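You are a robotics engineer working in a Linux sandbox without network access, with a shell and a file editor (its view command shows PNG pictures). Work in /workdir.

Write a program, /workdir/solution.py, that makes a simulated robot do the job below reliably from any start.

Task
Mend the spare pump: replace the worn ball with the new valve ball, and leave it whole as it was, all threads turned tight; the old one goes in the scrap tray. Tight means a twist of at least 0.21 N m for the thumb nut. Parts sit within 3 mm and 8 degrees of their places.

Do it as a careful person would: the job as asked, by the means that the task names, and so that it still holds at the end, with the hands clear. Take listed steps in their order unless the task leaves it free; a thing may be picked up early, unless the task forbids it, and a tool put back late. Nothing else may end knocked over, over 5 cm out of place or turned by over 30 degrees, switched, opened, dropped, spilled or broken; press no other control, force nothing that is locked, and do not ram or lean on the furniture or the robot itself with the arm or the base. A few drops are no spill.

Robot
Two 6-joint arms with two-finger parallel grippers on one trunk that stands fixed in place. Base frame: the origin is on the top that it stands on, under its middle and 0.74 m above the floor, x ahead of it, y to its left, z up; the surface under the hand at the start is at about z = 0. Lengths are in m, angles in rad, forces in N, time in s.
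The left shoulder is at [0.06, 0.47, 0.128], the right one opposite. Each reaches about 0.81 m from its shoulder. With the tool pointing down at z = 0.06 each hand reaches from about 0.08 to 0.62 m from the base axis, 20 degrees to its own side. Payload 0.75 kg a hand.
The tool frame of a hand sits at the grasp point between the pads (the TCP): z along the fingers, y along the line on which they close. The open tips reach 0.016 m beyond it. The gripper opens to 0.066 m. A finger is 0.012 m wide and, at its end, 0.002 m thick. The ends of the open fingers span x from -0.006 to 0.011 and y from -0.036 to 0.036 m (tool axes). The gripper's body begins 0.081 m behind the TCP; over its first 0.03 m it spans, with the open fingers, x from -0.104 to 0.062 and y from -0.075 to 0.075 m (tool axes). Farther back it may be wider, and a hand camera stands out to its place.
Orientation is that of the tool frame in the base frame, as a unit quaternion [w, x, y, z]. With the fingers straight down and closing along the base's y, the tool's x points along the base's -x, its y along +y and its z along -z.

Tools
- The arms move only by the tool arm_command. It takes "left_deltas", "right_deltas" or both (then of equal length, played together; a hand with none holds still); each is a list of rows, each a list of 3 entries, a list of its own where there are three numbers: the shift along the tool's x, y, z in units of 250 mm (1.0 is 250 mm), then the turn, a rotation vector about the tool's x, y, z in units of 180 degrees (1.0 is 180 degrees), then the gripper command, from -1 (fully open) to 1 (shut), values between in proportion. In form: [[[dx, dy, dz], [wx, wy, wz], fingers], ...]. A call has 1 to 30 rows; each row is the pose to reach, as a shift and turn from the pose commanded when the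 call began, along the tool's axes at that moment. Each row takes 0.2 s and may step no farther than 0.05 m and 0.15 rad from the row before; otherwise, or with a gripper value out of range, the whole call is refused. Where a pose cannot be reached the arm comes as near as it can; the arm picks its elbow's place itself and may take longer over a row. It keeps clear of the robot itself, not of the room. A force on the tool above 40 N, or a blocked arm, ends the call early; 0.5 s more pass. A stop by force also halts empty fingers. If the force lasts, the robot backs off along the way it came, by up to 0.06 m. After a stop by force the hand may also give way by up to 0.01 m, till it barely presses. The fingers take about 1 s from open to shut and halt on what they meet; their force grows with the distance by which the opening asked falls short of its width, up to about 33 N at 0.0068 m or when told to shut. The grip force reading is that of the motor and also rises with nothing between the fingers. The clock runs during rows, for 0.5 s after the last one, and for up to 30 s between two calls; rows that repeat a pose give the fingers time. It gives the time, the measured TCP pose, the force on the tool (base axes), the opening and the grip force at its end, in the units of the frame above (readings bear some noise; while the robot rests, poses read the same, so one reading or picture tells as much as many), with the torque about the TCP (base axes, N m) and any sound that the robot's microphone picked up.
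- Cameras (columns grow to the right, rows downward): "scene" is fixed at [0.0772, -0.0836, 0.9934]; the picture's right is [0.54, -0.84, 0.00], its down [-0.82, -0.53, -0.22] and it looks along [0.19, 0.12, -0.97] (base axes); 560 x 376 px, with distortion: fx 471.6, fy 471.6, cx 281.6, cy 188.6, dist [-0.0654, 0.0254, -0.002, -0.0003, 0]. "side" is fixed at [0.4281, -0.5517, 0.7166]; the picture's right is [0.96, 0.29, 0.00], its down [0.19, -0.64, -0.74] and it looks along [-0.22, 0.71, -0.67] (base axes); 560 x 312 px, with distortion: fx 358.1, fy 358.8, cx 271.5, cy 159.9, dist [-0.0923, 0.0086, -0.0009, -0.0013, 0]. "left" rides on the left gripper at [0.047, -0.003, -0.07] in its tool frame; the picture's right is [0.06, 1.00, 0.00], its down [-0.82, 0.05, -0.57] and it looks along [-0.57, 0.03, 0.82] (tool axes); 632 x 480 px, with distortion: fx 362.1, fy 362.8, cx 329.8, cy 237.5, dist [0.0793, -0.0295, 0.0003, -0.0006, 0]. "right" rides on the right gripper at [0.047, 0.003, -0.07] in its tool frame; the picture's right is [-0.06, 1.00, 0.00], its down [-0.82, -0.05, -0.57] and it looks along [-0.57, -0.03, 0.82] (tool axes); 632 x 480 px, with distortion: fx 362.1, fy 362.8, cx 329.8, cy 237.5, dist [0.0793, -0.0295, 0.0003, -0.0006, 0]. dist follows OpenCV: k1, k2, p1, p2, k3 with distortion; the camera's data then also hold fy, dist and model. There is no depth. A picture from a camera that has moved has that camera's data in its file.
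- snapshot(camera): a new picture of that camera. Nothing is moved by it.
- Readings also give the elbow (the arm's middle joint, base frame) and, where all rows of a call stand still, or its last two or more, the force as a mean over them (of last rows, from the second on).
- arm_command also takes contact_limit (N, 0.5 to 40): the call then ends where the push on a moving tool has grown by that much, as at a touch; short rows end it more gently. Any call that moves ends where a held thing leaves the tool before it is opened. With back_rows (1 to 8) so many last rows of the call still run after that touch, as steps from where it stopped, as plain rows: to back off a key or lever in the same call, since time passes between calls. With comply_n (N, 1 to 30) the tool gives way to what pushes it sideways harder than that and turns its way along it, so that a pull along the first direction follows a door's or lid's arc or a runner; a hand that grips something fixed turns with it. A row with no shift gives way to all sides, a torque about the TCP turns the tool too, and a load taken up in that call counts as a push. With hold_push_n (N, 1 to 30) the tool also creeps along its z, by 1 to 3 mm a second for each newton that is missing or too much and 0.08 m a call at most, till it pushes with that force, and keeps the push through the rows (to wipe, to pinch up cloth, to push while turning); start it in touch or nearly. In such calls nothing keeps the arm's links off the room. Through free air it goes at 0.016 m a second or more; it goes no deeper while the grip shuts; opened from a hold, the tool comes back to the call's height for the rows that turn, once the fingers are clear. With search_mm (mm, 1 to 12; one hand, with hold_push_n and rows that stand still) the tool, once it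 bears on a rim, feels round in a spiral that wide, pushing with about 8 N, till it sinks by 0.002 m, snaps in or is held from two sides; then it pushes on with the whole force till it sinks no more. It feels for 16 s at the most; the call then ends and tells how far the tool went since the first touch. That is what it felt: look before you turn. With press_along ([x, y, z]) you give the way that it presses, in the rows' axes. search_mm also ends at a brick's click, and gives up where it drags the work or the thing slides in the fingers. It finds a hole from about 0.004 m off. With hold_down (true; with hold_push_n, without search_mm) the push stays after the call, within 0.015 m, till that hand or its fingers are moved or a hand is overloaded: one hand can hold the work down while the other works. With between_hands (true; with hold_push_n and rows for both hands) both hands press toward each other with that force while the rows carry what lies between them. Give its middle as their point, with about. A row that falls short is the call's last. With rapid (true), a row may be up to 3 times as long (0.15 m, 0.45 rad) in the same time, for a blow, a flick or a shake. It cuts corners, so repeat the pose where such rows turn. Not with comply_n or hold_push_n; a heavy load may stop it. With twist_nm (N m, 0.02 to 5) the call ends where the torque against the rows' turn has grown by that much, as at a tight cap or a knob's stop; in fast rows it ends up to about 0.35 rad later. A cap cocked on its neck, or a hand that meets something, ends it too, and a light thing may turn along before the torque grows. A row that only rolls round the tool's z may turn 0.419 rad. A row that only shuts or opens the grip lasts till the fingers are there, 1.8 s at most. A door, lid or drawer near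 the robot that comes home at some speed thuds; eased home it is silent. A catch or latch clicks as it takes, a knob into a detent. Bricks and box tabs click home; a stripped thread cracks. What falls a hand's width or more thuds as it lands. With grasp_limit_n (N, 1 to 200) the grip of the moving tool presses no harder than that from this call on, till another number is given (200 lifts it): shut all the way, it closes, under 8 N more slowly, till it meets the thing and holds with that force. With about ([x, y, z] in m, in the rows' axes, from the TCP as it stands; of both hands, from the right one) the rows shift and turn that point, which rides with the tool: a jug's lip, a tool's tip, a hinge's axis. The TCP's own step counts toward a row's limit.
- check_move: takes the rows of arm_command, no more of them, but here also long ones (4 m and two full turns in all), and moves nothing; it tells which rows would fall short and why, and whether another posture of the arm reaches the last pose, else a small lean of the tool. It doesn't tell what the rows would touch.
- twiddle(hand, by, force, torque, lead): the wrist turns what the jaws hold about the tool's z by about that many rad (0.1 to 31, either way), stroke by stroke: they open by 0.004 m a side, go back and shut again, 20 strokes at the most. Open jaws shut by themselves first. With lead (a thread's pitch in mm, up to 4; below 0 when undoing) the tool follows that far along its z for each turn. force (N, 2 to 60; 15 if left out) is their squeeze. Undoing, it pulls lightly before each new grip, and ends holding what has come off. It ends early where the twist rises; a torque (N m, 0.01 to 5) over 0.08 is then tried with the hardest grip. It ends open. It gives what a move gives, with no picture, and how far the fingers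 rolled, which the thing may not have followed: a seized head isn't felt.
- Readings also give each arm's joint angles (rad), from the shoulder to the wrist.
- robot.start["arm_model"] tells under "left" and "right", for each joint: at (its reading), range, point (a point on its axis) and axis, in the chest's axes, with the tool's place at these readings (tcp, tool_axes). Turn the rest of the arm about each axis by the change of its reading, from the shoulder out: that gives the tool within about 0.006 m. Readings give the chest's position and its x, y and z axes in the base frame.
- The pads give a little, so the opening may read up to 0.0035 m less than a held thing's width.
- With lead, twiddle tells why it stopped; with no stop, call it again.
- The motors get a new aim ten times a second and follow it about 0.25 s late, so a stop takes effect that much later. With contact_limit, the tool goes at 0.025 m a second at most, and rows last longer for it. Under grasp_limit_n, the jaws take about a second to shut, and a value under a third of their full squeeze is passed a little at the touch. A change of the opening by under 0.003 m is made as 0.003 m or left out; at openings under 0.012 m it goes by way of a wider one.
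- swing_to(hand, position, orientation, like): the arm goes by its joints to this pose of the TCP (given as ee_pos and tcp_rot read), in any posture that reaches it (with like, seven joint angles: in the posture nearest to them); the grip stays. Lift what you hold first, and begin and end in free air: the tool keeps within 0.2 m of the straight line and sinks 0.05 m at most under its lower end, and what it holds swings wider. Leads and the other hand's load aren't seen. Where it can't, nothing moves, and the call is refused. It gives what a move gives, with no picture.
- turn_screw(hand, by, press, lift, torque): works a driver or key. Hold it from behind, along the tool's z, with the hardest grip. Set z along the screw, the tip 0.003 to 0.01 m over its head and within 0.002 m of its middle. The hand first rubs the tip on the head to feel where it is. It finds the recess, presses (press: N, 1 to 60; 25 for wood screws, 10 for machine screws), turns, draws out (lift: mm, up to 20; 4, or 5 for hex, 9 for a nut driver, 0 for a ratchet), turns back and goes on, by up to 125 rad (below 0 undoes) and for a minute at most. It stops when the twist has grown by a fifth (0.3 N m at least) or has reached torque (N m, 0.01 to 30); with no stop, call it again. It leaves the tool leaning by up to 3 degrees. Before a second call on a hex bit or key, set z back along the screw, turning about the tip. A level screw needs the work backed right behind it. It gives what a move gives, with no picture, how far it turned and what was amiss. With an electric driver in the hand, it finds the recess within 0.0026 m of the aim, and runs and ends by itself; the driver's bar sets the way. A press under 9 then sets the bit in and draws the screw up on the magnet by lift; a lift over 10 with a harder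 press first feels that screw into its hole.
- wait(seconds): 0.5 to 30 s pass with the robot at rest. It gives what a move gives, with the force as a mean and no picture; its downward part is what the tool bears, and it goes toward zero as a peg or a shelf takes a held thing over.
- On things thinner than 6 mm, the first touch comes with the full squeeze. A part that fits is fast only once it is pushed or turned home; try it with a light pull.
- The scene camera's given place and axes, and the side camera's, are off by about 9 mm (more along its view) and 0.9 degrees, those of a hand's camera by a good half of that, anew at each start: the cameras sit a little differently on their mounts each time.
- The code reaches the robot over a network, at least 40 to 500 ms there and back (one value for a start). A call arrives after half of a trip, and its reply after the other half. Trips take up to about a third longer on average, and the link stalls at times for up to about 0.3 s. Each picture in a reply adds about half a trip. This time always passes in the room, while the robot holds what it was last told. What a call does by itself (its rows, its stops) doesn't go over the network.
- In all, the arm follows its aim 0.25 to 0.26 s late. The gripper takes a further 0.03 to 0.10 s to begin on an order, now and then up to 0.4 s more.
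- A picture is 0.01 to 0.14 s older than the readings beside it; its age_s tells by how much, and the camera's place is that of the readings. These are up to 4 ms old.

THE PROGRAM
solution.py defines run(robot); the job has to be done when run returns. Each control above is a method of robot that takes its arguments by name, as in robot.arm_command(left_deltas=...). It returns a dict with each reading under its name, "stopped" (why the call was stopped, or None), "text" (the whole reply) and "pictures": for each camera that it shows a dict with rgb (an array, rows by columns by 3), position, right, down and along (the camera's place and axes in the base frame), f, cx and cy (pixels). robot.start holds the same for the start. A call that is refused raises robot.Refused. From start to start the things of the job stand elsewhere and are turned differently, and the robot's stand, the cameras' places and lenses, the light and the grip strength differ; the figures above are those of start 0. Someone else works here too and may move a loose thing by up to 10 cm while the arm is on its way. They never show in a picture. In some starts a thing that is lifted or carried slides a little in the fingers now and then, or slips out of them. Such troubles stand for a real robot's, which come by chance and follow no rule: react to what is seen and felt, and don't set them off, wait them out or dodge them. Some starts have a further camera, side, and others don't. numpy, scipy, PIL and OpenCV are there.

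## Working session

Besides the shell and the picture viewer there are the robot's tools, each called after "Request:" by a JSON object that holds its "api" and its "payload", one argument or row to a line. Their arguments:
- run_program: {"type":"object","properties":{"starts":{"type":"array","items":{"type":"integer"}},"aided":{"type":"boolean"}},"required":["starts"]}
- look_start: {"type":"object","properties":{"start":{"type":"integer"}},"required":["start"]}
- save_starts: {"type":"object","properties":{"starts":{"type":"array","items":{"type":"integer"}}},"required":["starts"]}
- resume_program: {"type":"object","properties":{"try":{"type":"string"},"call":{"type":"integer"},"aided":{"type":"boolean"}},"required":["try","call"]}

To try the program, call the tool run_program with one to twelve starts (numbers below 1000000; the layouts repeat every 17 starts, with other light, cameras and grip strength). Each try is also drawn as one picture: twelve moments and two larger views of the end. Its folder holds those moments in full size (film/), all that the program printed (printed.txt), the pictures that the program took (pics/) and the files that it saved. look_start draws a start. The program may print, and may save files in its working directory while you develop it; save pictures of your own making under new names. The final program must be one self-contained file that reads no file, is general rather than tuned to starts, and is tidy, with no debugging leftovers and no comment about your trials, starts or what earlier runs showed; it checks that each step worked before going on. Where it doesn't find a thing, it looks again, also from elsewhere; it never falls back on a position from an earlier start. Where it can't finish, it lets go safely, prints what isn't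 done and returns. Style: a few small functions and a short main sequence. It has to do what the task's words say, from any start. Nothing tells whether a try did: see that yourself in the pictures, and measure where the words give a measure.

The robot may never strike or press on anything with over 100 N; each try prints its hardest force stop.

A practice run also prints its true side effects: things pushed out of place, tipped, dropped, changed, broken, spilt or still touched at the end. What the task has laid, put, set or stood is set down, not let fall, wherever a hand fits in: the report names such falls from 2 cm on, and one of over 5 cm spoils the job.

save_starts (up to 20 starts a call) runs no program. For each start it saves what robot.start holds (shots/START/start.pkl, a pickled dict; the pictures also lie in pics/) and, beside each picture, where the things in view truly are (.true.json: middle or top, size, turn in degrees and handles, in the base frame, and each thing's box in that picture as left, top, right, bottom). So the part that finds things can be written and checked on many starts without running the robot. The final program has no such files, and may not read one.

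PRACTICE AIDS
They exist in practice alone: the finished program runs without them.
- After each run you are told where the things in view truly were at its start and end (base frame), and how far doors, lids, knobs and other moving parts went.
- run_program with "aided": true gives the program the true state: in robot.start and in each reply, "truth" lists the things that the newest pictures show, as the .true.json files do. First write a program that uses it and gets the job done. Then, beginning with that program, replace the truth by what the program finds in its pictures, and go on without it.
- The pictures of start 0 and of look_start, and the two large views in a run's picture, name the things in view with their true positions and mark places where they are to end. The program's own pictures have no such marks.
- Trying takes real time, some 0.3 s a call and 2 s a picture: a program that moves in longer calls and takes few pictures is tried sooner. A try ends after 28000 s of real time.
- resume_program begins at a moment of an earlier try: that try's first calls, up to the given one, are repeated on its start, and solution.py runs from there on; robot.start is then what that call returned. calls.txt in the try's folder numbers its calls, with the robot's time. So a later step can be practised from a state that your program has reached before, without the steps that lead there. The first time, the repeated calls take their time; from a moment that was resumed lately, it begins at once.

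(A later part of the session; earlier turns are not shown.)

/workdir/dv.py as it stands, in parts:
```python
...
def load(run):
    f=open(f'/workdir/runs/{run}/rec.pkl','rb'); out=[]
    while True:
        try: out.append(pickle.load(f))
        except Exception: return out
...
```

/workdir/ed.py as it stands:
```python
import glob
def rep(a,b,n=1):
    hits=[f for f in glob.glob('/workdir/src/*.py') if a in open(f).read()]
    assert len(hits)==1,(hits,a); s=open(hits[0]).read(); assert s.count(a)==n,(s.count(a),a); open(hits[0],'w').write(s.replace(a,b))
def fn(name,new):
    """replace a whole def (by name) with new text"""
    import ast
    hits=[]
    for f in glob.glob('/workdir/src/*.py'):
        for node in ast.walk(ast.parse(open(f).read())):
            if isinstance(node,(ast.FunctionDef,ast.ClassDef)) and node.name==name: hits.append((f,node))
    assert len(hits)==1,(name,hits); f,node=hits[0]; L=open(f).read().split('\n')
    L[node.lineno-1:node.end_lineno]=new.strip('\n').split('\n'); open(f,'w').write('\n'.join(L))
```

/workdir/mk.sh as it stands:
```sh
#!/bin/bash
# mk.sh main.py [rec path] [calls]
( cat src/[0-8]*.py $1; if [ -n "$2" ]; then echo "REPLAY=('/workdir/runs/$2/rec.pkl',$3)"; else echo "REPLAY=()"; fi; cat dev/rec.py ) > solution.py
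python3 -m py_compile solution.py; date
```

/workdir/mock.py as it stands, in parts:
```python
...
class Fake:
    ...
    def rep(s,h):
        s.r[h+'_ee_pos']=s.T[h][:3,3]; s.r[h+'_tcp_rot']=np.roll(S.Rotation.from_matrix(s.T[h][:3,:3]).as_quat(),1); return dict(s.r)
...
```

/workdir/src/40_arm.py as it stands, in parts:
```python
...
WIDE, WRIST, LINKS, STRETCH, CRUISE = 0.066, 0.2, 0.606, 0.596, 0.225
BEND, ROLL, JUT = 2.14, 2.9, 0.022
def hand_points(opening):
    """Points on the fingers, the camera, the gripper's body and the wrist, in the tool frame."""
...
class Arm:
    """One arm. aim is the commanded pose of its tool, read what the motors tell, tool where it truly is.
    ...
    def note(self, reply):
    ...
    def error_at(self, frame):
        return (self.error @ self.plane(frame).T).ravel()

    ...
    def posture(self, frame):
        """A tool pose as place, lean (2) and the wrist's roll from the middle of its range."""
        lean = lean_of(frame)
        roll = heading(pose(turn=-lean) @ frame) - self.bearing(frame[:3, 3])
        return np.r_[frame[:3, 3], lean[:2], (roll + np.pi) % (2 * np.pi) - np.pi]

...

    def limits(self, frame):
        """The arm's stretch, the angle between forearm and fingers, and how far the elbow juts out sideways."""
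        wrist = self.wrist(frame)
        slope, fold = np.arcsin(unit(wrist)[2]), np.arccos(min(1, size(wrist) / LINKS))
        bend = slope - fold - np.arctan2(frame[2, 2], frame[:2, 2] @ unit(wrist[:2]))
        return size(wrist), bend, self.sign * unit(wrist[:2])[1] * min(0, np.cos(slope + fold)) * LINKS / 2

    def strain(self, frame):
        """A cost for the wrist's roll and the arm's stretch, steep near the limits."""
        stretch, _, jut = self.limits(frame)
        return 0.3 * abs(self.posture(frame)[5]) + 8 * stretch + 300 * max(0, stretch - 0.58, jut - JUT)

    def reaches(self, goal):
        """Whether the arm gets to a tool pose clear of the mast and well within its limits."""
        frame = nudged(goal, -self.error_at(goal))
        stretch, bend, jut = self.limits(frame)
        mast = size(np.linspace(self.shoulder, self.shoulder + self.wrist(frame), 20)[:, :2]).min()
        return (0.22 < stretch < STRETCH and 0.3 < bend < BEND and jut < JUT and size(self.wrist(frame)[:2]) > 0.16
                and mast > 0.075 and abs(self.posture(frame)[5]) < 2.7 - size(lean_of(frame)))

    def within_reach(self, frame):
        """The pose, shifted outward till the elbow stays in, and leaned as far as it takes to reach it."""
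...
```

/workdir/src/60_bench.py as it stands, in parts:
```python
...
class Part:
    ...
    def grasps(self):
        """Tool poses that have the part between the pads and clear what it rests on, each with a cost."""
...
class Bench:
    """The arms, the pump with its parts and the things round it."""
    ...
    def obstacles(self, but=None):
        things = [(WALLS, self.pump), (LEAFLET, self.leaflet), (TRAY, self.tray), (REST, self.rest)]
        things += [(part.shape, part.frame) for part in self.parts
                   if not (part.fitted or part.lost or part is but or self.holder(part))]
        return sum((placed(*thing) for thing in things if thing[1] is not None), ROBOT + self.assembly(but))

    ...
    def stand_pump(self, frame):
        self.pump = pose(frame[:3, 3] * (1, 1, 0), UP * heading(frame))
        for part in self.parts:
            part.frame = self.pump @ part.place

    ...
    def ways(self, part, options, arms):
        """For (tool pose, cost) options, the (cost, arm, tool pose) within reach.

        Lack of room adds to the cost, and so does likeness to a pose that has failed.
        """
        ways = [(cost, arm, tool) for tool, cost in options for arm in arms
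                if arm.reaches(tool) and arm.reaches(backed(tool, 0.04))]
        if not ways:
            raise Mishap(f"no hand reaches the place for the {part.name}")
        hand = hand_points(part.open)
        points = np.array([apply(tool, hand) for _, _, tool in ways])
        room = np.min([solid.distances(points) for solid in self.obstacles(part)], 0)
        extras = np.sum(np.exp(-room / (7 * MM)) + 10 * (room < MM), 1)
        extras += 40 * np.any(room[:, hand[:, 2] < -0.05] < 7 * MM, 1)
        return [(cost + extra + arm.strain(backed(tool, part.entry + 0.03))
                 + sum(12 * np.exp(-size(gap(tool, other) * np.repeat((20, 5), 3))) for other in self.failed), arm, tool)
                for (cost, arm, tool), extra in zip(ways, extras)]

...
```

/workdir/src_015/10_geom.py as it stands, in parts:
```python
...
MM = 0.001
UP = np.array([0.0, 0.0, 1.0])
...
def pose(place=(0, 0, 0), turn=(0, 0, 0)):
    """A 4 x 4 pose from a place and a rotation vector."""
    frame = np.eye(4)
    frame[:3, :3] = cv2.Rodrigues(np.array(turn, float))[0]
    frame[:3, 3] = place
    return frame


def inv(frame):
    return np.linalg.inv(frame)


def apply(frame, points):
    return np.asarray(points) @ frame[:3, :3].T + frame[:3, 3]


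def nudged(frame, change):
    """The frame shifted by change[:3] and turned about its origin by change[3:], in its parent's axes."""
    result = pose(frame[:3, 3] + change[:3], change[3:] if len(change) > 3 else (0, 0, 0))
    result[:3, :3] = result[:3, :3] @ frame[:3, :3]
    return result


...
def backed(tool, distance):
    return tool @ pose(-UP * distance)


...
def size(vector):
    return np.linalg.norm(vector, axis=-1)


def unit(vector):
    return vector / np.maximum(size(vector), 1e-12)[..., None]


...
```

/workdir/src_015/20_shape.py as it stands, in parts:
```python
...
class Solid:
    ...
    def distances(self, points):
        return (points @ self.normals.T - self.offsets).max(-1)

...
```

```bash
cd /workdir && cat > t27.py <<'E'
from dv import *
def say(*a): pass
R=load('014_start115'); print(R[0]['arm_model']['right']['range'], R[254][2]['right_joint angles'])
class Rb: start=R[0]
b=Bench(Rb); b.stand_pump(pose((.2333,.0634,0))); b.leaflet=pose((.51,.09,0)); part=b.new_ball; H=hand_points(part.open)
for p in b.parts: p.fitted=False; p.lost=True
for pos in((.0811,-.0184),(.088,-.025)):
  part.frame=pose((*pos,.01)); a=b.arms[1]; print(pos)
  r=a.reaches; a.reaches=lambda t:True
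  for c,_,t in sorted(b.ways(part,part.grasps(),[a]),key=lambda w:w[0])[:14]:
    P=apply(t,H); print(round(c),r(t),r(backed(t,.04)),np.degrees(a.posture(t)[3:]).round(),np.round(a.limits(t),3),np.round(a.limits(backed(t,.04)),3),[(i,round(float(s.distances(P).min()),3),H[s.distances(P).argmin()]) for i,s in enumerate(b.obstacles(part)) if s.distances(P).min()<.012])
  del a.reaches
E
python3 t27.py
```

```text
[[-3.05433, 3.05433], [-1.81514, 1.22173], [0.0, 0.0], [0.03491, 3.10669], [-3.05433, 3.05433], [-1.8326, 2.19911], [-3.05433, 3.05433]] [1.314, 0.304, 0.0, 2.051, 0.935, 0.552, -1.599]
(0.0811, -0.0184)
10 False False [  31.   18. -147.] [ 0.359  0.291 -0.   ] [ 0.348  0.388 -0.   ] [(0, 0.008, array([ 0.008, -0.02 ,  0.016])), (4, 0.012, array([-0.0329,  0.075 , -0.111 ]))]
10 False False [  21.   12. -147.] [ 0.39   0.557 -0.   ] [ 0.387  0.656 -0.   ] [(0, 0.008, array([ 0.0099, -0.0246,  0.0059])), (4, 0.01, array([-0.0566,  0.075 , -0.111 ]))]
10 False False [  35.    9. -162.] [ 0.341  0.162 -0.   ] [ 0.327  0.248 -0.   ] [(0, 0.007, array([ 0.008, -0.02 ,  0.016]))]
50 False True [31. 18. 33.] [ 0.359  0.296 -0.   ] [ 0.349  0.394 -0.   ] [(0, 0.011, array([-0.003,  0.02 ,  0.016])), (1, 0.002, array([-0.104,  0.05 , -0.081])), (4, 0.009, array([ 0.0383, -0.075 , -0.111 ]))]
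54 True True [-0. 36. 93.] [ 0.477  1.234 -0.   ] [ 0.489  1.362 -0.   ] [(4, 0.005, array([ 0.062, -0.025, -0.111])), (6, 0.007, array([ 0.062, -0.075, -0.111])), (7, 0.005, array([ 0.062, -0.075, -0.111])), (11, 0.01, array([ 0.055, -0.055, -0.14 ]))]
60 True True [ 6. 23. 78.] [ 0.448  0.987 -0.   ] [ 0.455  1.1   -0.   ] [(1, -0.0, array([-0.104,  0.   , -0.081])), (4, 0.008, array([ 0.062, -0.075, -0.111])), (6, 0.006, array([ 0.062, -0.075, -0.081]))]
61 True True [-0. 24. 93.] [ 0.47   1.147 -0.   ] [ 0.481  1.264 -0.   ] [(1, -0.001, array([-0.104, -0.025, -0.081]))]
62 False True [  17.   17. -132.] [ 0.406  0.676 -0.   ] [ 0.406  0.78  -0.   ] [(0, 0.011, array([ 0.008, -0.02 ,  0.016])), (4, -0.001, array([-0.0803,  0.075 , -0.111 ])), (7, 0.007, array([-0.0566,  0.075 , -0.081 ])), (9, 0.01, array([-0.0803,  0.075 , -0.111 ]))]
62 True True [12. 21. 63.] [ 0.426  0.826 -0.   ] [ 0.43   0.936 -0.   ] [(1, -0.005, array([-0.104,  0.025, -0.081])), (4, 0.007, array([ 0.062, -0.075, -0.081])), (7, 0.004, array([ 0.062, -0.075, -0.081]))]
62 False False [  25.   25. -132.] [ 0.384  0.485 -0.   ] [ 0.379  0.596 -0.   ] [(0, 0.011, array([ 0.008, -0.02 ,  0.016])), (4, -0.002, array([-0.0566,  0.075 , -0.111 ])), (7, 0.011, array([-0.0566,  0.075 , -0.081 ]))]
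63 True True [  0.  12. -87.] [ 0.464  1.09  -0.   ] [ 0.474  1.201 -0.   ] [(1, -0.0, array([ 0.072,  0.022, -0.058])), (4, 0.005, array([-0.104, -0.05 , -0.081])), (6, 0.01, array([-0.104,  0.05 , -0.081])), (7, 0.008, array([-0.104,  0.   , -0.081])), (11, 0.011, array([-0.104,  0.025, -0.111]))]
63 True True [   8.    8. -132.] [ 0.433  0.866 -0.   ] [ 0.437  0.97  -0.   ] [(0, 0.01, array([ 0.0099, -0.0246,  0.0059])), (1, 0.001, array([ 0.072, -0.022, -0.058])), (4, -0.004, array([-0.104,  0.075, -0.081])), (9, 0.009, array([-0.104,  0.075, -0.111]))]
63 False False [  23.    6. -162.] [ 0.379  0.477 -0.   ] [ 0.373  0.571 -0.   ] [(0, 0.006, array([ 0.0099, -0.0246,  0.0059])), (1, -0.006, array([ 0.062, -0.075, -0.081]))]
63 False False [  36.    0. -177.] [ 0.333  0.109 -0.   ] [ 0.317  0.19  -0.   ] [(0, 0.007, array([ 0.0099, -0.0246,  0.0059])), (1, -0.003, array([ 0.062, -0.075, -0.081]))]
(0.088, -0.025)
8 False False [  21.   12. -146.] [ 0.385  0.554 -0.   ] [ 0.382  0.655 -0.   ] [(4, 0.009, array([-0.0566,  0.075 , -0.081 ]))]
8 False False [  35.    9. -161.] [ 0.336  0.159 -0.   ] [ 0.322  0.248 -0.   ] []
8 False True [31. 18. 34.] [ 0.354  0.298 -0.   ] [ 0.345  0.4   -0.   ] [(1, 0.011, array([-0.104,  0.075, -0.081])), (4, 0.011, array([ 0.0383, -0.075 , -0.111 ]))]
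9 False False [  31.   18. -146.] [ 0.354  0.292 -0.   ] [ 0.344  0.394 -0.   ] [(4, 0.007, array([-0.0329,  0.075 , -0.111 ]))]
49 False False [  23.    6. -161.] [ 0.373  0.471 -0.   ] [ 0.368  0.568 -0.   ] [(1, 0.002, array([ 0.062, -0.075, -0.081]))]
49 False False [  36.    0. -176.] [ 0.327  0.101 -0.   ] [ 0.311  0.185 -0.   ] [(1, 0.005, array([ 0.062, -0.075, -0.081]))]
50 True True [ 6. 23. 79.] [ 0.443  0.985 -0.   ] [ 0.451  1.101 -0.   ] [(1, 0.008, array([-0.104,  0.   , -0.081])), (4, 0.008, array([ 0.062, -0.075, -0.111])), (6, 0.004, array([ 0.062, -0.075, -0.081])), (7, 0.006, array([ 0.062, -0.075, -0.081])), (11, 0.007, array([ 0.062, -0.075, -0.111]))]
50 True True [-0. 24. 94.] [ 0.465  1.144 -0.   ] [ 0.476  1.262 -0.   ] [(1, 0.003, array([-0.104, -0.025, -0.081]))]
60 False False [  10.    6. -146.] [ 0.419  0.804 -0.   ] [ 0.423  0.907 -0.   ] [(1, 0.001, array([ 0.062, -0.075, -0.081])), (4, 0.007, array([-0.0803,  0.075 , -0.081 ]))]
60 True True [12. 21. 64.] [ 0.422  0.825 -0.   ] [ 0.426  0.937 -0.   ] [(1, 0.005, array([-0.104,  0.025, -0.081])), (4, 0.004, array([ 0.062, -0.075, -0.081])), (7, 0.0, array([ 0.062, -0.075, -0.081]))]
61 False True [  17.   17. -131.] [ 0.402  0.674 -0.   ] [ 0.402  0.781 -0.   ] [(4, -0.001, array([-0.0803,  0.075 , -0.111 ])), (7, 0.01, array([-0.0566,  0.075 , -0.081 ])), (9, 0.009, array([-0.0803,  0.075 , -0.111 ]))]
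61 True True [17. 17. 49.] [ 0.402  0.678 -0.   ] [ 0.402  0.785 -0.   ] [(1, -0.004, array([-0.104,  0.05 , -0.081])), (4, 0.004, array([ 0.062, -0.075, -0.081])), (7, 0.012, array([ 0.0383, -0.075 , -0.081 ]))]
62 True True [  -0.   -0. -101.] [ 0.455  1.051 -0.   ] [ 0.465  1.16  -0.   ] [(1, -0.006, array([ 0.072,  0.   , -0.058])), (11, 0.008, array([-0.104,  0.075, -0.081]))]
62 False False [35.  9. 19.] [ 0.336  0.165 -0.   ] [ 0.322  0.255 -0.   ] [(1, -0.009, array([-0.104,  0.075, -0.081]))]
```

```bash
cd /workdir && cat > t31.py <<'E'
from dv import *
def joints(a,frame):
    wrist=a.wrist(frame)
    slope,fold=np.arcsin(unit(wrist)[2]),np.arccos(min(1,size(wrist)/LINKS))
    forearm=pose(turn=UP*np.arctan2(wrist[1],wrist[0]))@pose(turn=(0,np.pi/2+fold-slope,0))
    return Rotation.from_matrix((inv(forearm)@frame)[:3,:3]).as_euler("ZYZ")
D=[]
for run in('014_start115','016_start111','016_start129'):
    R=load(run)
    class Rb: start=R[0]
    for side in('left','right'):
        a=Arm(Rb,side)
        for r in R[1:]:
            if r[0]=='arm_command' and side+'_deltas' in r[1]:
                a.note(r[2]); D.append([*joints(a,a.read),*a.joints[4:],a.limits(a.read)[1],a.posture(a.read)[5]])
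D=np.array(D); print(D[np.argsort(-abs(D[:,3]))[:200:25]].round(2))
print(np.percentile(D[:,:3]-D[:,3:6],[0,2,50,98,100],0)); print(np.percentile((D[:,1]-D[:,4])[D[:,4]>1.9],[0,50,100]),np.percentile((D[:,6]-D[:,4])[D[:,4]>1.9],[0,50,100]))
E
python3 t31.py
```

```text
[[ 0.95  0.75  0.99  0.97  0.73  0.96  0.49 -2.11]
 [-0.87  0.9   1.72 -0.87  0.9   1.73  0.69 -0.94]
 [-0.82  1.    1.71 -0.82  1.    1.72  0.82 -0.99]
 [-0.69  1.17  2.47 -0.7   1.15  2.49  1.07 -1.47]
 [-0.21  1.09  2.58 -0.21  1.07  2.58  1.08 -2.35]
 [-0.21  1.09  2.58 -0.21  1.08  2.58  1.08 -2.35]
 [-0.21  1.08  2.59 -0.21  1.06  2.59  1.07 -2.36]
 [-0.21  1.09  2.58 -0.21  1.08  2.58  1.08 -2.35]]
[[-0.2752 -0.0006 -5.8412]
 [-0.22    0.0028 -5.7757]
 [-0.0002  0.0103 -0.0003]
 [ 0.0639  0.0194  5.831 ]
 [ 0.2206  0.0218  5.9622]]Traceback (most recent call last):
  File "/workdir/t31.py", line 17, in <module>
    print(np.percentile(D[:,:3]-D[:,3:6],[0,2,50,98,100],0)); print(np.percentile((D[:,1]-D[:,4])[D[:,4]>1.9],[0,50,100]),np.percentile((D[:,6]-D[:,4])[D[:,4]>1.9],[0,50,100]))
                                                                    ~~~~~~~~~~~~~^^^^^^^^^^^^^^^^^^^^^^^^^^^^^^^^^^^^^^^^
    return _quantile_unchecked(
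        a, q, axis, out, overwrite_input, method, keepdims, weights)
    return _ureduce(a,
                    func=_quantile_ureduce_func,
    ...<5 lines>...
                    overwrite_input=overwrite_input,
                    method=method)
    r = func(a, **kwargs)
    result = _quantile(arr,
                       quantiles=q,
    ...<2 lines>...
                       out=out,
                       weights=wgt)
    slices_having_nans = np.isnan(arr[-1, ...])
                                  ~~~^^^^^^^^^
IndexError: index -1 is out of bounds for axis 0 with size 0
```

```bash
cd /workdir && python3 - <<'E'
from ed import *
fn('limits','''
    def limits(self, frame):
        """The arm's stretch, how far its elbow juts out sideways, and the sizes of the wrist's three angles."""
        wrist = self.wrist(frame)
        slope, fold = np.arcsin(unit(wrist)[2]), np.arccos(min(1, size(wrist) / LINKS))
        forearm = pose(turn=UP * np.arctan2(wrist[1], wrist[0])) @ pose(turn=(0, np.pi / 2 + fold - slope, 0))
        jut = self.sign * unit(wrist[:2])[1] * min(0, np.cos(slope + fold)) * LINKS / 2
        return size(wrist), jut, *np.abs(Rotation.from_matrix((inv(forearm) @ frame)[:3, :3]).as_euler("ZYZ"))
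''')
rep("stretch, _, jut = self.limits(frame)","stretch, jut, *_ = self.limits(frame)")
fn('reaches','''
    def reaches(self, goal):
        """Whether the arm gets to a tool pose clear of the mast and well within its limits."""
        frame = nudged(goal, -self.error_at(goal))
        stretch, jut, twist, bend, roll = self.limits(frame)
        mast = size(np.linspace(self.shoulder, self.shoulder + self.wrist(frame), 20)[:, :2]).min()
        return (0.22 < stretch < STRETCH and jut < JUT and size(self.wrist(frame)[:2]) > 0.16 and mast > 0.075
                and twist < 1.25 and 0.3 < bend < BEND and max(roll, abs(self.posture(frame)[5])) < 2.7)
''')
rep("            stretch, bend, jut = self.limits(frame)","            stretch, jut, _, bend, _ = self.limits(frame)")
rep("extras += 40 * np.any(room[:, hand[:, 2] < -0.05] < 7 * MM, 1)","extras += 45 * np.exp(-room[:, hand[:, 2] < -0.05].min(1).clip(-4 * MM) / (5 * MM))")
E
./mk.sh dev/m1.py; export OMP_NUM_THREADS=1 OPENBLAS_NUM_THREADS=1; python3 t27.py | grep "True True" | cut -c1-50
(ls -d runs/013* runs/014_start1{14,15,16,17,18,19,20,24,26} runs/012_start13 | sed 's/runs.//' | xargs -P2 -n1 sh -c 'python3 mock.py $0 | grep -v wall | tr "\n" " "; echo')
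```

```text
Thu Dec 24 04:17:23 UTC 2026
14 True True [  31.   18. -147.] [ 0.359 -0.     0
16 True True [  21.   12. -147.] [ 0.39  -0.     0
32 True True [-0. 36. 93.] [ 0.477 -0.     0.622  
40 True True [31. 18. 33.] [ 0.359 -0.     0.986  
69 True True [ 6. 23. 78.] [ 0.448 -0.     0.49   
72 True True [  0.  12. -87.] [ 0.464 -0.     0.23
77 True True [  17.   17. -132.] [ 0.406 -0.     0
81 True True [-0. 24. 93.] [ 0.47  -0.     0.442  
82 True True [25. 25. 48.] [ 0.384 -0.     0.907  
86 True True [ -9.  35. 108.] [ 0.506 -0.     0.53
87 True True [  25.   25. -132.] [ 0.384 -0.     0
95 True True [ 9. 35. 78.] [ 0.446 -0.     0.715  
98 True True [-18.  31. 123.] [ 0.531 -0.     0.43
14 True True [31. 18. 34.] [ 0.354 -0.     0.997  
15 True True [  21.   12. -146.] [ 0.385 -0.     0
20 True True [  31.   18. -146.] [ 0.354 -0.     1
29 True True [ 6. 23. 79.] [ 0.443 -0.     0.491  
32 True True [-0. 24. 94.] [ 0.465 -0.     0.44   
59 True True [  10.    6. -146.] [ 0.419 -0.     0
63 True True [12. 21. 64.] [ 0.422 -0.     0.525  
76 True True [  17.   17. -131.] [ 0.402 -0.     0
92 True True [25. 25. 49.] [ 0.38  -0.     0.91   
97 True True [  25.   25. -131.] [ 0.38  -0.     0
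98 True True [ -9.  35. 109.] [ 0.502 -0.     0.52
013_start104 The pump is mended. worn ball left 11.5 [ -12. -21. -141.];new ball left 10.5 [-12. 3. 127.];new ball left 12.3 [ -6. -23. -126.];new ball left 12.4 [-17. -17. 24.]; 
012_start13 The pump is mended. new ball right 16.2 [ 21. 12. -146.]; 
013_start105 The pump is mended. worn ball left 11.4 [ -6. -23. -124.]; 
013_start106 The pump is mended.  
013_start108 The pump is mended.  
013_start110 The pump is mended. worn ball left 10.1 [-12. -1. 142.]; 
013_start112 The pump is mended. worn ball left 11.5 [ -12. -21. -141.]; 
013_start111 The pump is mended.  
013_start113 The pump is mended. worn ball left 11.4 [ -6. -23. -129.];worn ball left 11.1 [-12. 1. 131.];worn ball left 11.3 [-12. 1. 131.]; 
014_start114 The pump is mended.  
014_start116 The pump is mended. cage right 13.5 [ -0. 0. -28.];worn ball left 10.0 [-12. -3. 2.]; 
014_start115 The pump is mended. new ball right 17.5 [ 21. 12. -147.]; 
014_start118 The pump is mended. worn ball left 10.0 [-12. -3. 0.]; 
014_start117 The pump is mended. worn ball left 11.6 [ -5. -11. -124.];worn ball left 11.9 [ -5. -11. -124.];new ball left 15.0 [ 0. -24. 54.]; 
014_start120 The pump is mended. worn ball left 11.6 [ -12. -21. -143.]; 
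014_start119 The pump is mended. worn ball left 10.1 [-12. -3. -7.];worn ball left 11.5 [-23. -8. -12.];worn ball left 11.8 [-23. -8. -12.];new ball right 11.6 [25. 25. 77.]; 
014_start124 The pump is mended.  
014_start126 The pump is mended. worn ball left 11.4 [ -6. -23. -128.]; 
```

```bash
cd /workdir && ls && cat mk.sh && wc -l src/* dev/* && cat sm.sh lg.sh
```

```text
__pycache__
an1.py
an2.py
an3.py
ba.py
cache
cache_cage.pkl
cands.pkl
cs.py
dev
dv.py
ed.py
fing.pkl
fing.py
fing2.py
fing3.py
lag.pkl
lg.sh
mk.sh
mock.py
mont.py
p1.py
pics
rp.py
runs
shots
sm.sh
solution.py
src
src_015
src_v1
start0
t1.py
t10.py
t11.py
t12.py
t13.py
t14.py
t15.py
t16.py
t17.py
t18.py
t19.py
t2.py
t20.py
t21.py
t22.py
t23.py
t24.py
t25.py
t26.py
t27.py
t28.py
t29.py
t3.py
t30.py
t31.py
t4.py
t5.py
t6.py
t7.py
t8.py
t9.py
tab.py
tmp_res.pkl
view
#!/bin/bash
# mk.sh main.py [rec path] [calls]
( cat src/[0-8]*.py $1; if [ -n "$2" ]; then echo "REPLAY=('/workdir/runs/$2/rec.pkl',$3)"; else echo "REPLAY=()"; fi; cat dev/rec.py ) > solution.py
python3 -m py_compile solution.py; date
   77 src/10_geom.py
   72 src/20_shape.py
   28 src/25_parts.py
  269 src/30_vision.py
  258 src/40_arm.py
   67 src/50_scene.py
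  176 src/60_bench.py
  245 src/70_find.py
  252 src/80_steps.py
   22 dev/drop.py
   23 dev/e1.py
   25 dev/e2.py
   24 dev/e3.py
   16 dev/e4.py
   41 dev/e5.py
   22 dev/e6.py
   57 dev/lib0.py
   54 dev/m1.py
   74 dev/m2.py
   56 dev/rec.py
 1858 total
#!/bin/bash
# summary of runs (at most 9 lines each)
for r in "$@"; do python3 - $r <<'P'
import re,sys,numpy as np
L=open(sys.argv[1]+'/log.txt').read().split('\n'); fits=[];stuck=[];tight=[];mf=(0,'');out=[];miss=0
for l in L:
    w=l.split()
    if len(w)<3: continue
    t=re.sub(r'\s+',' ',w[0]+' '+' '.join(w[2:])).replace('[ ','[')
    m=re.search(r' f (-?\d+),(-?\d+),(-?\d+)',l)
    if m: mf=max(mf,(round(np.linalg.norm(list(map(int,m.groups())))),t[:110]))
    if w[2]=='fit': fits.append((w[0],int(w[3]),float(w[4])))
    elif w[2]=='hold':
        d=np.array(w[3].split(','),float); a=np.array(w[4].split(','),float)
        if np.linalg.norm(d)>4.5 or np.linalg.norm(a)>4: out.append(t.split('[')[0])
    elif w[2]=='found' and 'NOT' in l: miss+=1
    elif w[2] in('MISHAP','found','Traceback','DROP'): out.append(t[:110])
    elif w[2]=='stuck': stuck.append(w[0]+w[3])
    elif w[2]=='tight':
        x=np.array(re.findall(r'-?\d\.\d*',l.split('tight')[1]),float); tight.append(float(x.max()))
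    elif w[2]=='red' and not float(w[4])>.9: out.append(t)
    elif w[2] in('arm_command','swing_to'):
        x=[a for a in eval(l[l.index('['):]) if not re.search('torque grew|so far|since the first touch|it sank|left the tool',a)]
        x=[a for a in x if 'leant' in a or not a.endswith(' N')]
        if x: out.append((w[0]+' '+'; '.join(x))[:130])
best={}
for n,k,s in fits: best[n,k]=max(best.get((n,k),0),s)
print('==',sys.argv[1][5:],'low',*[f'{n}/{k}:{s}' for (n,k),s in best.items() if s<.66][:6],'F',mf[0],'tight',*tight,'stuck',*stuck,'misses',miss)
for o in out[:9]: print('  ',o)
P
done
#!/bin/bash
# lg.sh run from to [exclude-regex]
awk -v a=$2 -v b=$3 '{n=substr($1,2)+0; if(n>=a&&n<=b){$2="";print}}' runs/$1/log.txt | grep -vE "N.\]$|${4:-zzzz}" | sed 's/  */ /g; s/\[ /[/g' | cut -c1-${5:-330}
```

```bash
cd /workdir && cat src/0*.py src/10_geom.py src/20_shape.py src/25_parts.py src/30_vision.py 2>/dev/null
```

```text
import contextlib
import copy
import itertools

import cv2
import numpy as np
from scipy.spatial.transform import Rotation

MM = 0.001
UP = np.array([0.0, 0.0, 1.0])


class Trouble(Exception):
    """The job cannot go on."""


class Mishap(Trouble):
    """A step did not work out and may be tried again."""


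# ---------------------------------------------------------------- poses

def pose(place=(0, 0, 0), turn=(0, 0, 0)):
    """A 4 x 4 pose from a place and a rotation vector."""
    frame = np.eye(4)
    frame[:3, :3] = cv2.Rodrigues(np.array(turn, float))[0]
    frame[:3, 3] = place
    return frame


def inv(frame):
    return np.linalg.inv(frame)


def apply(frame, points):
    return np.asarray(points) @ frame[:3, :3].T + frame[:3, 3]


def nudged(frame, change):
    """The frame shifted by change[:3] and turned about its origin by change[3:], in its parent's axes."""
    result = pose(frame[:3, 3] + change[:3], change[3:] if len(change) > 3 else (0, 0, 0))
    result[:3, :3] = result[:3, :3] @ frame[:3, :3]
    return result


def raised(frame, height):
    return nudged(frame, UP * height)


def backed(tool, distance):
    return tool @ pose(-UP * distance)


def gap(start, end):
    """The change with which nudged takes start to end."""
    return np.r_[end[:3, 3] - start[:3, 3], Rotation.from_matrix(end[:3, :3] @ start[:3, :3].T).as_rotvec()]


def size(vector):
    return np.linalg.norm(vector, axis=-1)


def unit(vector):
    return vector / np.maximum(size(vector), 1e-12)[..., None]


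def heading(frame):
    return np.arctan2(-frame[0, 1], frame[1, 1])


def angle(one, other):
    return np.arctan2(size(np.cross(one, other)), np.dot(one, other))


def downward(place, yaw=0.0):
    """The tool pose with the fingers straight down; at yaw 0 they close along y."""
    return pose(place, (0, 0, yaw)) @ pose(turn=(0, np.pi, 0))


# ---------------------------------------------------------------- shapes

class Solid:
    """A convex body through stacked rings of corners: its faces, and points along its edges."""

    def __init__(self, rings, drawn=True):
        rings = np.array(rings) * MM
        ahead = np.roll(rings, -1, 1)
        walls = unit(np.cross(ahead[:-1] - rings[:-1], rings[1:] - rings[:-1]))
        lid = np.broadcast_to(unit(rings[-1].mean(0) - rings[0].mean(0)), rings[:1].shape)
        faces = np.concatenate([-lid, walls, lid])
        self.corners = rings.reshape(-1, 3)
        self.normals = np.vstack([-lid[0, 0], *walls, lid[0, 0]])
        self.offsets = np.sum(self.normals * np.vstack([rings[0, 0], *rings[:-1], rings[-1, 0]]), 1)
        edges = np.concatenate([np.stack([rings, ahead, faces[:-1], faces[1:]], 2),
                                np.stack([rings[:-1], rings[1:], np.roll(walls, 1, 1), walls], 2)])
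        start, end, one, other = edges.reshape(-1, 4, 3).transpose(1, 0, 2)
        counts = np.maximum(1, np.round(size(end - start) / (2 * MM))).astype(int) * drawn
        index = np.repeat(np.arange(len(counts)), counts)
        share = (np.cumsum(counts)[index] - np.arange(len(index)) - 0.5) / counts[index]
        run = (end - start)[index]
        self.edges = np.stack([start[index] + share[:, None] * run, unit(run), one[index], other[index]], 1)

    def at(self, frame):
        """A copy of the body at another pose."""
        other = copy.copy(self)
        other.corners = apply(frame, self.corners)
        other.normals = self.normals @ frame[:3, :3].T
        other.offsets = self.offsets + other.normals @ frame[:3, 3]
        other.edges = self.edges @ frame[:3, :3].T
        other.edges[:, 0] += frame[:3, 3]
        return other

    def distances(self, points):
        return (points @ self.normals.T - self.offsets).max(-1)

    def hides(self, points, eye):
        """Which points lie behind or in the body, as seen from the eye."""
        out = points @ self.normals.T - self.offsets + 0.05 * MM
        rate = (eye - points) @ self.normals.T + 1e-12
        share = -out / rate
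        return np.where(rate < 0, share, 0).max(1).clip(0) < np.where(rate > 0, share, 1).min(1)


def turned(profile, y=0.0, sides=40, x=0.0, drawn=True):
    """An upright body of revolution, or a prism, from (radius, height) pairs in mm."""
    angles = np.arange(sides) * 2 * np.pi / sides
    return Solid([[(x + r * np.cos(a), y + r * np.sin(a), z) for a in angles] for r, z in profile], drawn)


def block(half_x, half_y, low, high, drawn=True):
    """An upright box, in mm."""
    corners = ((1, 1), (-1, 1), (-1, -1), (1, -1))
    return Solid([[(a * half_x, b * half_y, z) for a, b in corners] for z in (low, high)], drawn)


def placed(shape, frame):
    return [solid.at(frame) for solid in shape]


def outline(shape, eye):
    """Points on the outlines and creases of a list of solids that the eye sees, and their directions."""
    points, along, one, other = np.concatenate([solid.edges for solid in shape]).transpose(1, 0, 2)
    view = unit(eye - points)
    first, second = np.sum(one * view, 1), np.sum(other * view, 1)
    crease = (np.sum(one * other, 1) < 0.85) & (np.minimum(first, second) > 0.15)
    index = np.flatnonzero(((first > 0) != (second > 0)) | crease)
    for solid in shape:
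        index = index[~solid.hides(points[index], eye)]
    return points[index], along[index]


# ---------------------------------------------------------------- the parts, each upright on its own origin

DECK, PLATE, COLLAR, STUD_Y, SEAT_Y = np.array([88, 10, 8, 110, 45]) * MM
THREAD, PITCH, BALL_RADIUS = np.array([8, 1.25, 11]) * MM
TIGHT = 0.21

BODY = [block(27, 128, 72, 88), block(51.2, 110, 0, 4), block(37, 36, 8, 66, False), block(30, 88, 8, 68, False)]
BODY += [turned([(4, 88), (4, 113)], y, sides=16) for y in (110, -110)]
BODY += [turned([(17.5, 88), (17.5, 96)], y) for y in (45, -45)]
MANIFOLD = [block(27, 128, 0, 10), turned([(15, 50), (15, 68)], sides=6), turned([(6.8, 68), (6.8, 68.06)]),
            block(12, 25, 18, 42, False), block(9, 9, 40, 50, False)]
MANIFOLD += [turned([(23.6, 10), (23.6, 43.3), (20, 47.3)], y) for y in (45, -45)]
NUT = [turned([(8.5, 0), (8.5, 13)]), turned([(13.85, 13), (13.85, 22.4), (13.15, 24)], sides=72),
       turned([(5.1, -0.06), (4.3, 24.06)], sides=30)]
CAGE = [turned([(17, 26.1), (17, 27.7), (14.4, 30.2)]), turned([(8.85, 30.2), (8.85, 30.26)], sides=24),
        turned([(16.6, 4), (16.6, 27)]), turned([(17, 0.1), (17, 8)]), turned([(14, 0.04), (14, 0.1)])]
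BALL = [turned([(11 * np.sin(a), -11 * np.cos(a)) for a in np.linspace(0.1, np.pi - 0.1, 16)], sides=30)]
TRAY = [block(45, 60, 0, 4)]
TRAY += [block(2, 60, 0, 30).at(pose((x, 0, 0))) for x in (-0.043, 0.043)]
TRAY += [block(45, 2, 0, 30).at(pose((0, y, 0))) for y in (-0.058, 0.058)]
REST = [block(20, 75, 0, 12)]
LEAFLET = [Solid([[(96, 210, 0), (-96, 210, 0), (-96, -210, 0), (96, -210, 0)],
                  [(46, 210, 265), (42, 210, 265), (42, -210, 265), (46, -210, 265)]], False)]
WALLS = [block(600, 50, 0, 600, False).at(pose((0, 0.63, 0))), block(50, 900, 0, 600, False).at(pose((0.49, 0, 0)))]
ROBOT = [turned([(55, 0), (55, 12), (40, 45)], sides=12), turned([(26, 0), (26, 800)], sides=12)]
ROBOT += [turned([(105, 0), (105, 30), (70, 180)], y, 12, 60) for y in (470, -470)]


# ---------------------------------------------------------------- pictures

BORDER = 35


class Picture:
    """A picture with its lens; frame is the camera's pose and blind marks the pixels to ignore.

    hue holds the log ratios of red to green and of green to blue, less those of the table (the cast).
    """

    def __init__(self, data, cast=None):
        self.rgb = np.asarray(data["rgb"], np.float32)[..., :3]
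        self.lens = np.array([[data["f"], 0, data["cx"]], [0, data.get("fy", data["f"]), data["cy"]], [0, 0, 1]])
        self.dist = np.array(data.get("dist", np.zeros(5)), float)
        self.frame = pose(data["position"], Rotation.from_matrix(
            np.array([data["right"], data["down"], data["along"]]).T).as_rotvec())
        self.blind = np.zeros(self.rgb.shape[:2], np.uint8)
        self.tone = np.log(cv2.GaussianBlur(self.rgb, (0, 0), 0.7) + max(30, 0.6 * np.median(self.rgb)))
        hue = -np.diff(np.log(cv2.GaussianBlur(self.rgb, (0, 0), 0.8) + 4))
        self.cast = np.median(hue[self.rgb[..., 1] >= np.median(self.rgb[..., 1])], 0) if cast is None else cast
        glare = self.rgb[..., :1] > 243
        self.hue = (hue - self.cast) * np.where(glare, np.float32(1.8), np.float32(1))

    def pixels(self, points):
        """Where points given in the camera's frame show."""
        x, y = np.moveaxis((points[..., :2] / np.maximum(points[..., 2:], 1e-3)).clip(-1.3, 1.3), -1, 0)
        k1, k2, p1, p2, k3 = self.dist
        r = x * x + y * y
        bulge = 1 + r * (k1 + r * (k2 + r * k3))
        bent = np.stack([x * bulge + 2 * p1 * x * y + p2 * (r + 2 * x * x),
                         y * bulge + 2 * p2 * x * y + p1 * (r + 2 * y * y)], -1)
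        return bent * np.diag(self.lens)[:2] + self.lens[:2, 2]

    def shows_at(self, points):
        """Where points given in the base frame show."""
        return self.pixels(apply(inv(self.frame), points))

    def rays(self, pixels):
        flat = cv2.undistortPoints(np.reshape(pixels, (-1, 1, 2)).astype(float), self.lens, self.dist)[:, 0]
        return unit(np.c_[flat, np.ones(len(flat))]) @ self.frame[:3, :3].T

    def on_level(self, pixels, height):
        """The points at a given height that pixels show."""
        rays = self.rays(pixels)
        return self.frame[:3, 3] + rays * (height - self.frame[2, 3]) / np.minimum(rays[:, 2:], -0.01)

    def clear(self, pixels):
        """Which pixels lie in the picture and are not to be ignored."""
        inner = pixels.clip(3, np.array(self.blind.shape[::-1]) - 4)
        column, row = np.moveaxis(np.round(inner).astype(int), -1, 0)
        return np.all(inner == pixels, -1) & (self.blind[row, column] == 0)

    def mask(self, shape, margin=0):
        """The pixels that a shape given in the base frame covers."""
        mask = np.zeros_like(self.blind)
        for solid in shape:
            cover(mask, self, apply(inv(self.frame), solid.corners))
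        return cv2.dilate(mask, np.ones((2 * margin + 1,) * 2))

    def without(self, shape, margin=4):
        """The same picture with a shape's pixels ignored as well."""
        other = copy.copy(self)
        other.blind = self.blind | self.mask(shape, margin)
        return other

    def edges_across(self, pixels, normals, reach):
        """Offsets along the normals at which edges lie, and their strengths from 0 to 1."""
        steps = np.arange(-reach - 2, reach + 2.1)
        line = pixels[:, None] + steps[:, None] * normals[:, None]
        aside = (normals[:, ::-1] * (1, -1))[:, None]
        tone = np.mean([sample(self.tone, line + k * aside) for k in (-1.5, 0, 1.5)], 0)
        slope = contrast(tone[:, 2:] - tone[:, :-2])
        before, here, after = slope[:, :-2], slope[:, 1:-1], slope[:, 2:]
        offsets = steps[2:-2] + ((after - before) / np.maximum(4 * here - 2 * before - 2 * after, 1e-9)).clip(-1, 1)
        return offsets, np.where((here >= before) & (here > after), edginess(here), 0)


def sample(image, pixels):
    return cv2.remap(image, pixels.astype(np.float32), None, cv2.INTER_LINEAR, borderMode=cv2.BORDER_REPLICATE)


def contrast(change):
    """The size of a change of tone; hue counts for more than brightness."""
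    grey = change.mean(-1)
    return np.sqrt(grey ** 2 + 2 * np.sum((change - grey[..., None]) ** 2, -1))


def edginess(slope):
    excess = np.maximum(slope - 0.012, 0)
    return excess / (excess + 0.04)


def traced(picture, points, along, seen):
    """For edge points of a thing at the pose seen (camera frame): those in view, their pixels and normals."""
    pixels = picture.pixels(apply(seen, points))
    run = picture.pixels(apply(seen, points + along * 1e-4)) - pixels
    keep = picture.clear(pixels)
    return points[keep], pixels[keep], unit(run[keep])[:, ::-1] * (1, -1)


def fit_edges(picture, edges, seen, leeway, reaches=(10, 6, 3, 2), prior=None):
    """Move a thing's pose in the camera frame till its edges lie on the picture's.

    edges(eye) gives its edge points; leeway is how far it may be from the prior along and about its own axes.
    Returns the pose and the share of the edge points that found an edge.
    """
    prior = seen if prior is None else prior
    stiffness = np.diag(np.array(leeway, float) ** -2)
    share = 0.0
    for reach in reaches:
        points, pixels, normals = traced(picture, *edges(inv(seen)[:3, 3]), seen)
        if len(points) < 12:
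            return seen, 0.0
        offsets, strengths = picture.edges_across(pixels, normals, reach)

        def shifts(frame):
            return np.sum((picture.pixels(apply(frame, points)) - pixels) * normals, 1)

        slopes = np.array([shifts(seen @ pose(d[:3], d[3:])) for d in np.eye(6) * 1e-5]).T / 1e-5
        for spread in np.array([0.6, 0.45, 0.35, 0.3]) * reach:
            misses = offsets - shifts(seen)[:, None]
            votes = strengths / (1 + (misses / spread) ** 2 / 2) ** 2
            best = np.arange(len(votes)), (votes * strengths).argmax(1)
            weighted = slopes.T * votes[best] / (2 * spread) ** 2
            change = np.linalg.solve(weighted @ slopes + stiffness,
                                     weighted @ misses[best] + stiffness @ gap(np.eye(4), inv(seen) @ prior))
            seen = seen @ pose(change[:3], change[3:])
        share = np.mean((strengths[best] > 0.15) & (np.abs(misses[best]) < 1.2))
    return seen, share


def edge_maps(picture):
    """Half-size maps of the picture's edges, one for each of twelve directions."""
    down, right = np.gradient(cv2.pyrDown(picture.tone), axis=(0, 1))
    maps = []
    for slant in np.arange(12) * np.pi / 12:
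        across = contrast(right * np.cos(slant) + down * np.sin(slant))
        along = contrast(down * np.cos(slant) - right * np.sin(slant))
        found = edginess(2 * (across - 2 * along)) * (picture.blind[::2, ::2] == 0)
        maps.append(np.pad(cv2.GaussianBlur(cv2.dilate(found, np.ones((3, 3))), (0, 0), 1), BORDER))
    return maps


def shifted_guesses(picture, maps, edges, seen, reach, count):
    """The poses, shifted across the view by up to reach pixels, at which a thing's edges meet most edges."""
    points, pixels, normals = traced(picture, *edges(inv(seen)[:3, 3]), seen)
    if len(points) < 12:
        return []
    span = reach // 2
    score = np.zeros((2 * span + 1,) * 2)
    bins = np.round(np.arctan2(normals[:, 1], normals[:, 0]) * 12 / np.pi).astype(int) % 12
    for (u, v), k in zip(np.round(pixels / 2).astype(int) + BORDER, bins):
        score += maps[k][v - span:v + span + 1, u - span:u + span + 1]
    peaks = np.argwhere(score == cv2.dilate(score, np.ones((7, 7))))
    peaks = peaks[np.argsort(-score[tuple(peaks.T)])[:count]]
    scale = 2 * np.median(apply(seen, points)[:, 2]) / picture.lens[0, 0]
    return [pose(((u - span) * scale, (v - span) * scale, 0)) @ seen for v, u in peaks]


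def finger_edges(opening):
    """Points on the three straight lines of each finger's outline, in the tool frame."""
    lines = [((8.2, 3.2, 14.1), (16.0, 18.4, -23.4), 25), ((5.8, 0, 16.5), (-0.9, 0, 16.6), 12),
             ((-2.9, 0.2, 14.6), (-15.4, 3.5, -21.4), 30)]
    points = np.vstack([np.linspace(a, b, count) for a, b, count in lines]) * MM + (0, opening / 2, 0)
    along = np.vstack([[unit(np.subtract(b, a))] * count for a, b, count in lines])
    return np.vstack([points, points * (1, -1, 1)]), np.vstack([along, along * (1, -1, 1)])


def finger_mask(picture, mount, opening):
    """The pixels that the fingers cover, with a margin."""
    tip = [(7.7, 0, 16.6), (7.7, 2.2, 16.6), (-2.2, 0, 16.6), (-2.2, 2.2, 16.6)]
    middle = [(17, 4, -28), (17, 20.5, -28), (-18, 4, -28), (-18, 20.5, -28)]
    root = [(21, 5, -42), (21, 34, -42), (-30, 5, -68), (10, 40, -68), (10, 5, -68)]
    mask = np.zeros_like(picture.blind)
    for corners in (tip + middle, middle + root):
        for side in (1, -1):
            points = (np.array(corners) * MM + (0, opening / 2, 0)) * (1, side, 1)
            cover(mask, picture, apply(inv(mount), points))
    return cv2.dilate(mask, np.ones((9, 9)))


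def cover(mask, picture, corners):
    """Mark the pixels of the convex body with these corners (camera frame)."""
    if len(corners) < 12:
        corners = np.linspace(corners[:, None], corners[None], 30).reshape(-1, 3)
    corners = corners[corners[:, 2] > 0.75 * np.abs(corners[:, :2]).max(1)]
    if len(corners):
        cv2.fillConvexPoly(mask, cv2.convexHull(np.round(picture.pixels(corners)).astype(np.int32)), 255)


def camera_mount(picture, nominal, opening):
    """The camera's pose on the hand, from the outline of the dark open fingers, and how well it fits."""
    grey = picture.rgb.mean(2)
    dark = np.percentile(grey, 20)
    tone = picture.tone
    picture.tone = np.dstack([cv2.GaussianBlur(grey, (0, 0), 0.7).clip(1.7 * dark) / np.median(grey)] * 3)

    def edges(_):
        return finger_edges(opening)

    maps = edge_maps(picture)
    fits = [fit_edges(picture, edges, guess, [0.01] * 3 + [0.006] * 3, (20, 12, 6, 3, 2), inv(nominal))
            for depth in (-0.008, 0, 0.008)
            for guess in shifted_guesses(picture, maps, edges, pose((0, 0, depth)) @ inv(nominal), 50, 2)]
    picture.tone = tone
    seen, share = max(fits, key=lambda fit: fit[1])
    return inv(seen), share


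def locate(picture, shape, seen, leeway, enough=0.7, reaches=(14, 10, 6, 4, 3, 2)):
    """A shape's pose in the camera frame (or None), sought in widening circles round the expected one, and its fit."""
    def edges(eye):
        return outline(shape, eye)

    def rounds():
        yield [seen]
        maps, pivot = edge_maps(picture), pose(apply(inv(seen), (0, 0, 0.1)))
        yield shifted_guesses(picture, maps, edges, seen, 70, 3)
        for turn in np.vstack([np.diag(leeway[3:]), -np.diag(leeway[3:])])[[2, 5, 0, 3, 1, 4]]:
            if size(turn) > 0.03:
                yield shifted_guesses(picture, maps, edges, seen @ pivot @ pose(turn=1.4 * turn) @ inv(pivot), 70, 2)

    best = None, 0.0
    for guesses in rounds():
        fits = [fit_edges(picture, edges, guess, leeway, reaches, seen) for guess in guesses]
        best = max([best, *fits], key=lambda fit: fit[1])
        DEBUG(picture, shape, *best, None)  #D
        if best[1] >= enough:
            break
    return best if best[1] >= 0.56 else (None, 0.0)


HUES = {"table": (0, 0), "carton": (0.16, 0.22), "wood": (0.31, 0.3), "brass": (0.17, 0.5),
        "green": (-0.7, 0.52), "red": (1.0, 0.02), "blue": (-0.6, -0.3)}
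TINTS = {"slate": (0.01, -0.09), "white": (0.055, 0.015)}


def coloured(picture, colour):
    """The pixels that are slate grey, white, or nearer to the named hue than to any other."""
    grey = picture.rgb.mean(2)
    if colour == "slate":
        marked = (picture.hue[..., 1] < -0.04) & (picture.hue[..., 0] > -0.15) & (grey > 0.45 * np.median(grey))
    elif colour == "white":
        marked = cv2.GaussianBlur(grey, (0, 0), 1) > 1.08 * cv2.medianBlur(np.uint8(grey), 75)
    else:
        nearest = np.argmin([size(picture.hue - np.float32(hue)) for hue in HUES.values()], 0)
        marked = nearest == list(HUES).index(colour)
    return marked & (picture.blind == 0)


def looks(picture, shape, colour):
    """Whether most of what shows of a shape given in the base frame has a colour."""
    inside, hue = picture.mask(shape) > picture.blind, (HUES | TINTS)[colour]
    return inside.any() and size(np.median(picture.hue[inside], 0) - hue) < 0.015 + 0.45 * size(hue)


def patches(picture, colour, height, least, most):
    """The middles of the patches of a colour that lie at a height and whose area is in a range (cm2), largest first."""
    found = []
    for contour in cv2.findContours(coloured(picture, colour).astype(np.uint8), cv2.RETR_LIST, 1)[0]:
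        rim = np.concatenate([contour + corner for corner in itertools.product((-0.5, 0.5), repeat=2)])
        points = picture.on_level(rim, height)[:, :2].astype(np.float32)
        area = cv2.contourArea(cv2.convexHull(points)) * 1e4
        if least < area < most and cv2.contourArea(contour, oriented=True) <= 0:
            found.append((area, cv2.minAreaRect(points)[0]))
    return [np.array([*middle, height]) for _, middle in sorted(found, reverse=True)]
```

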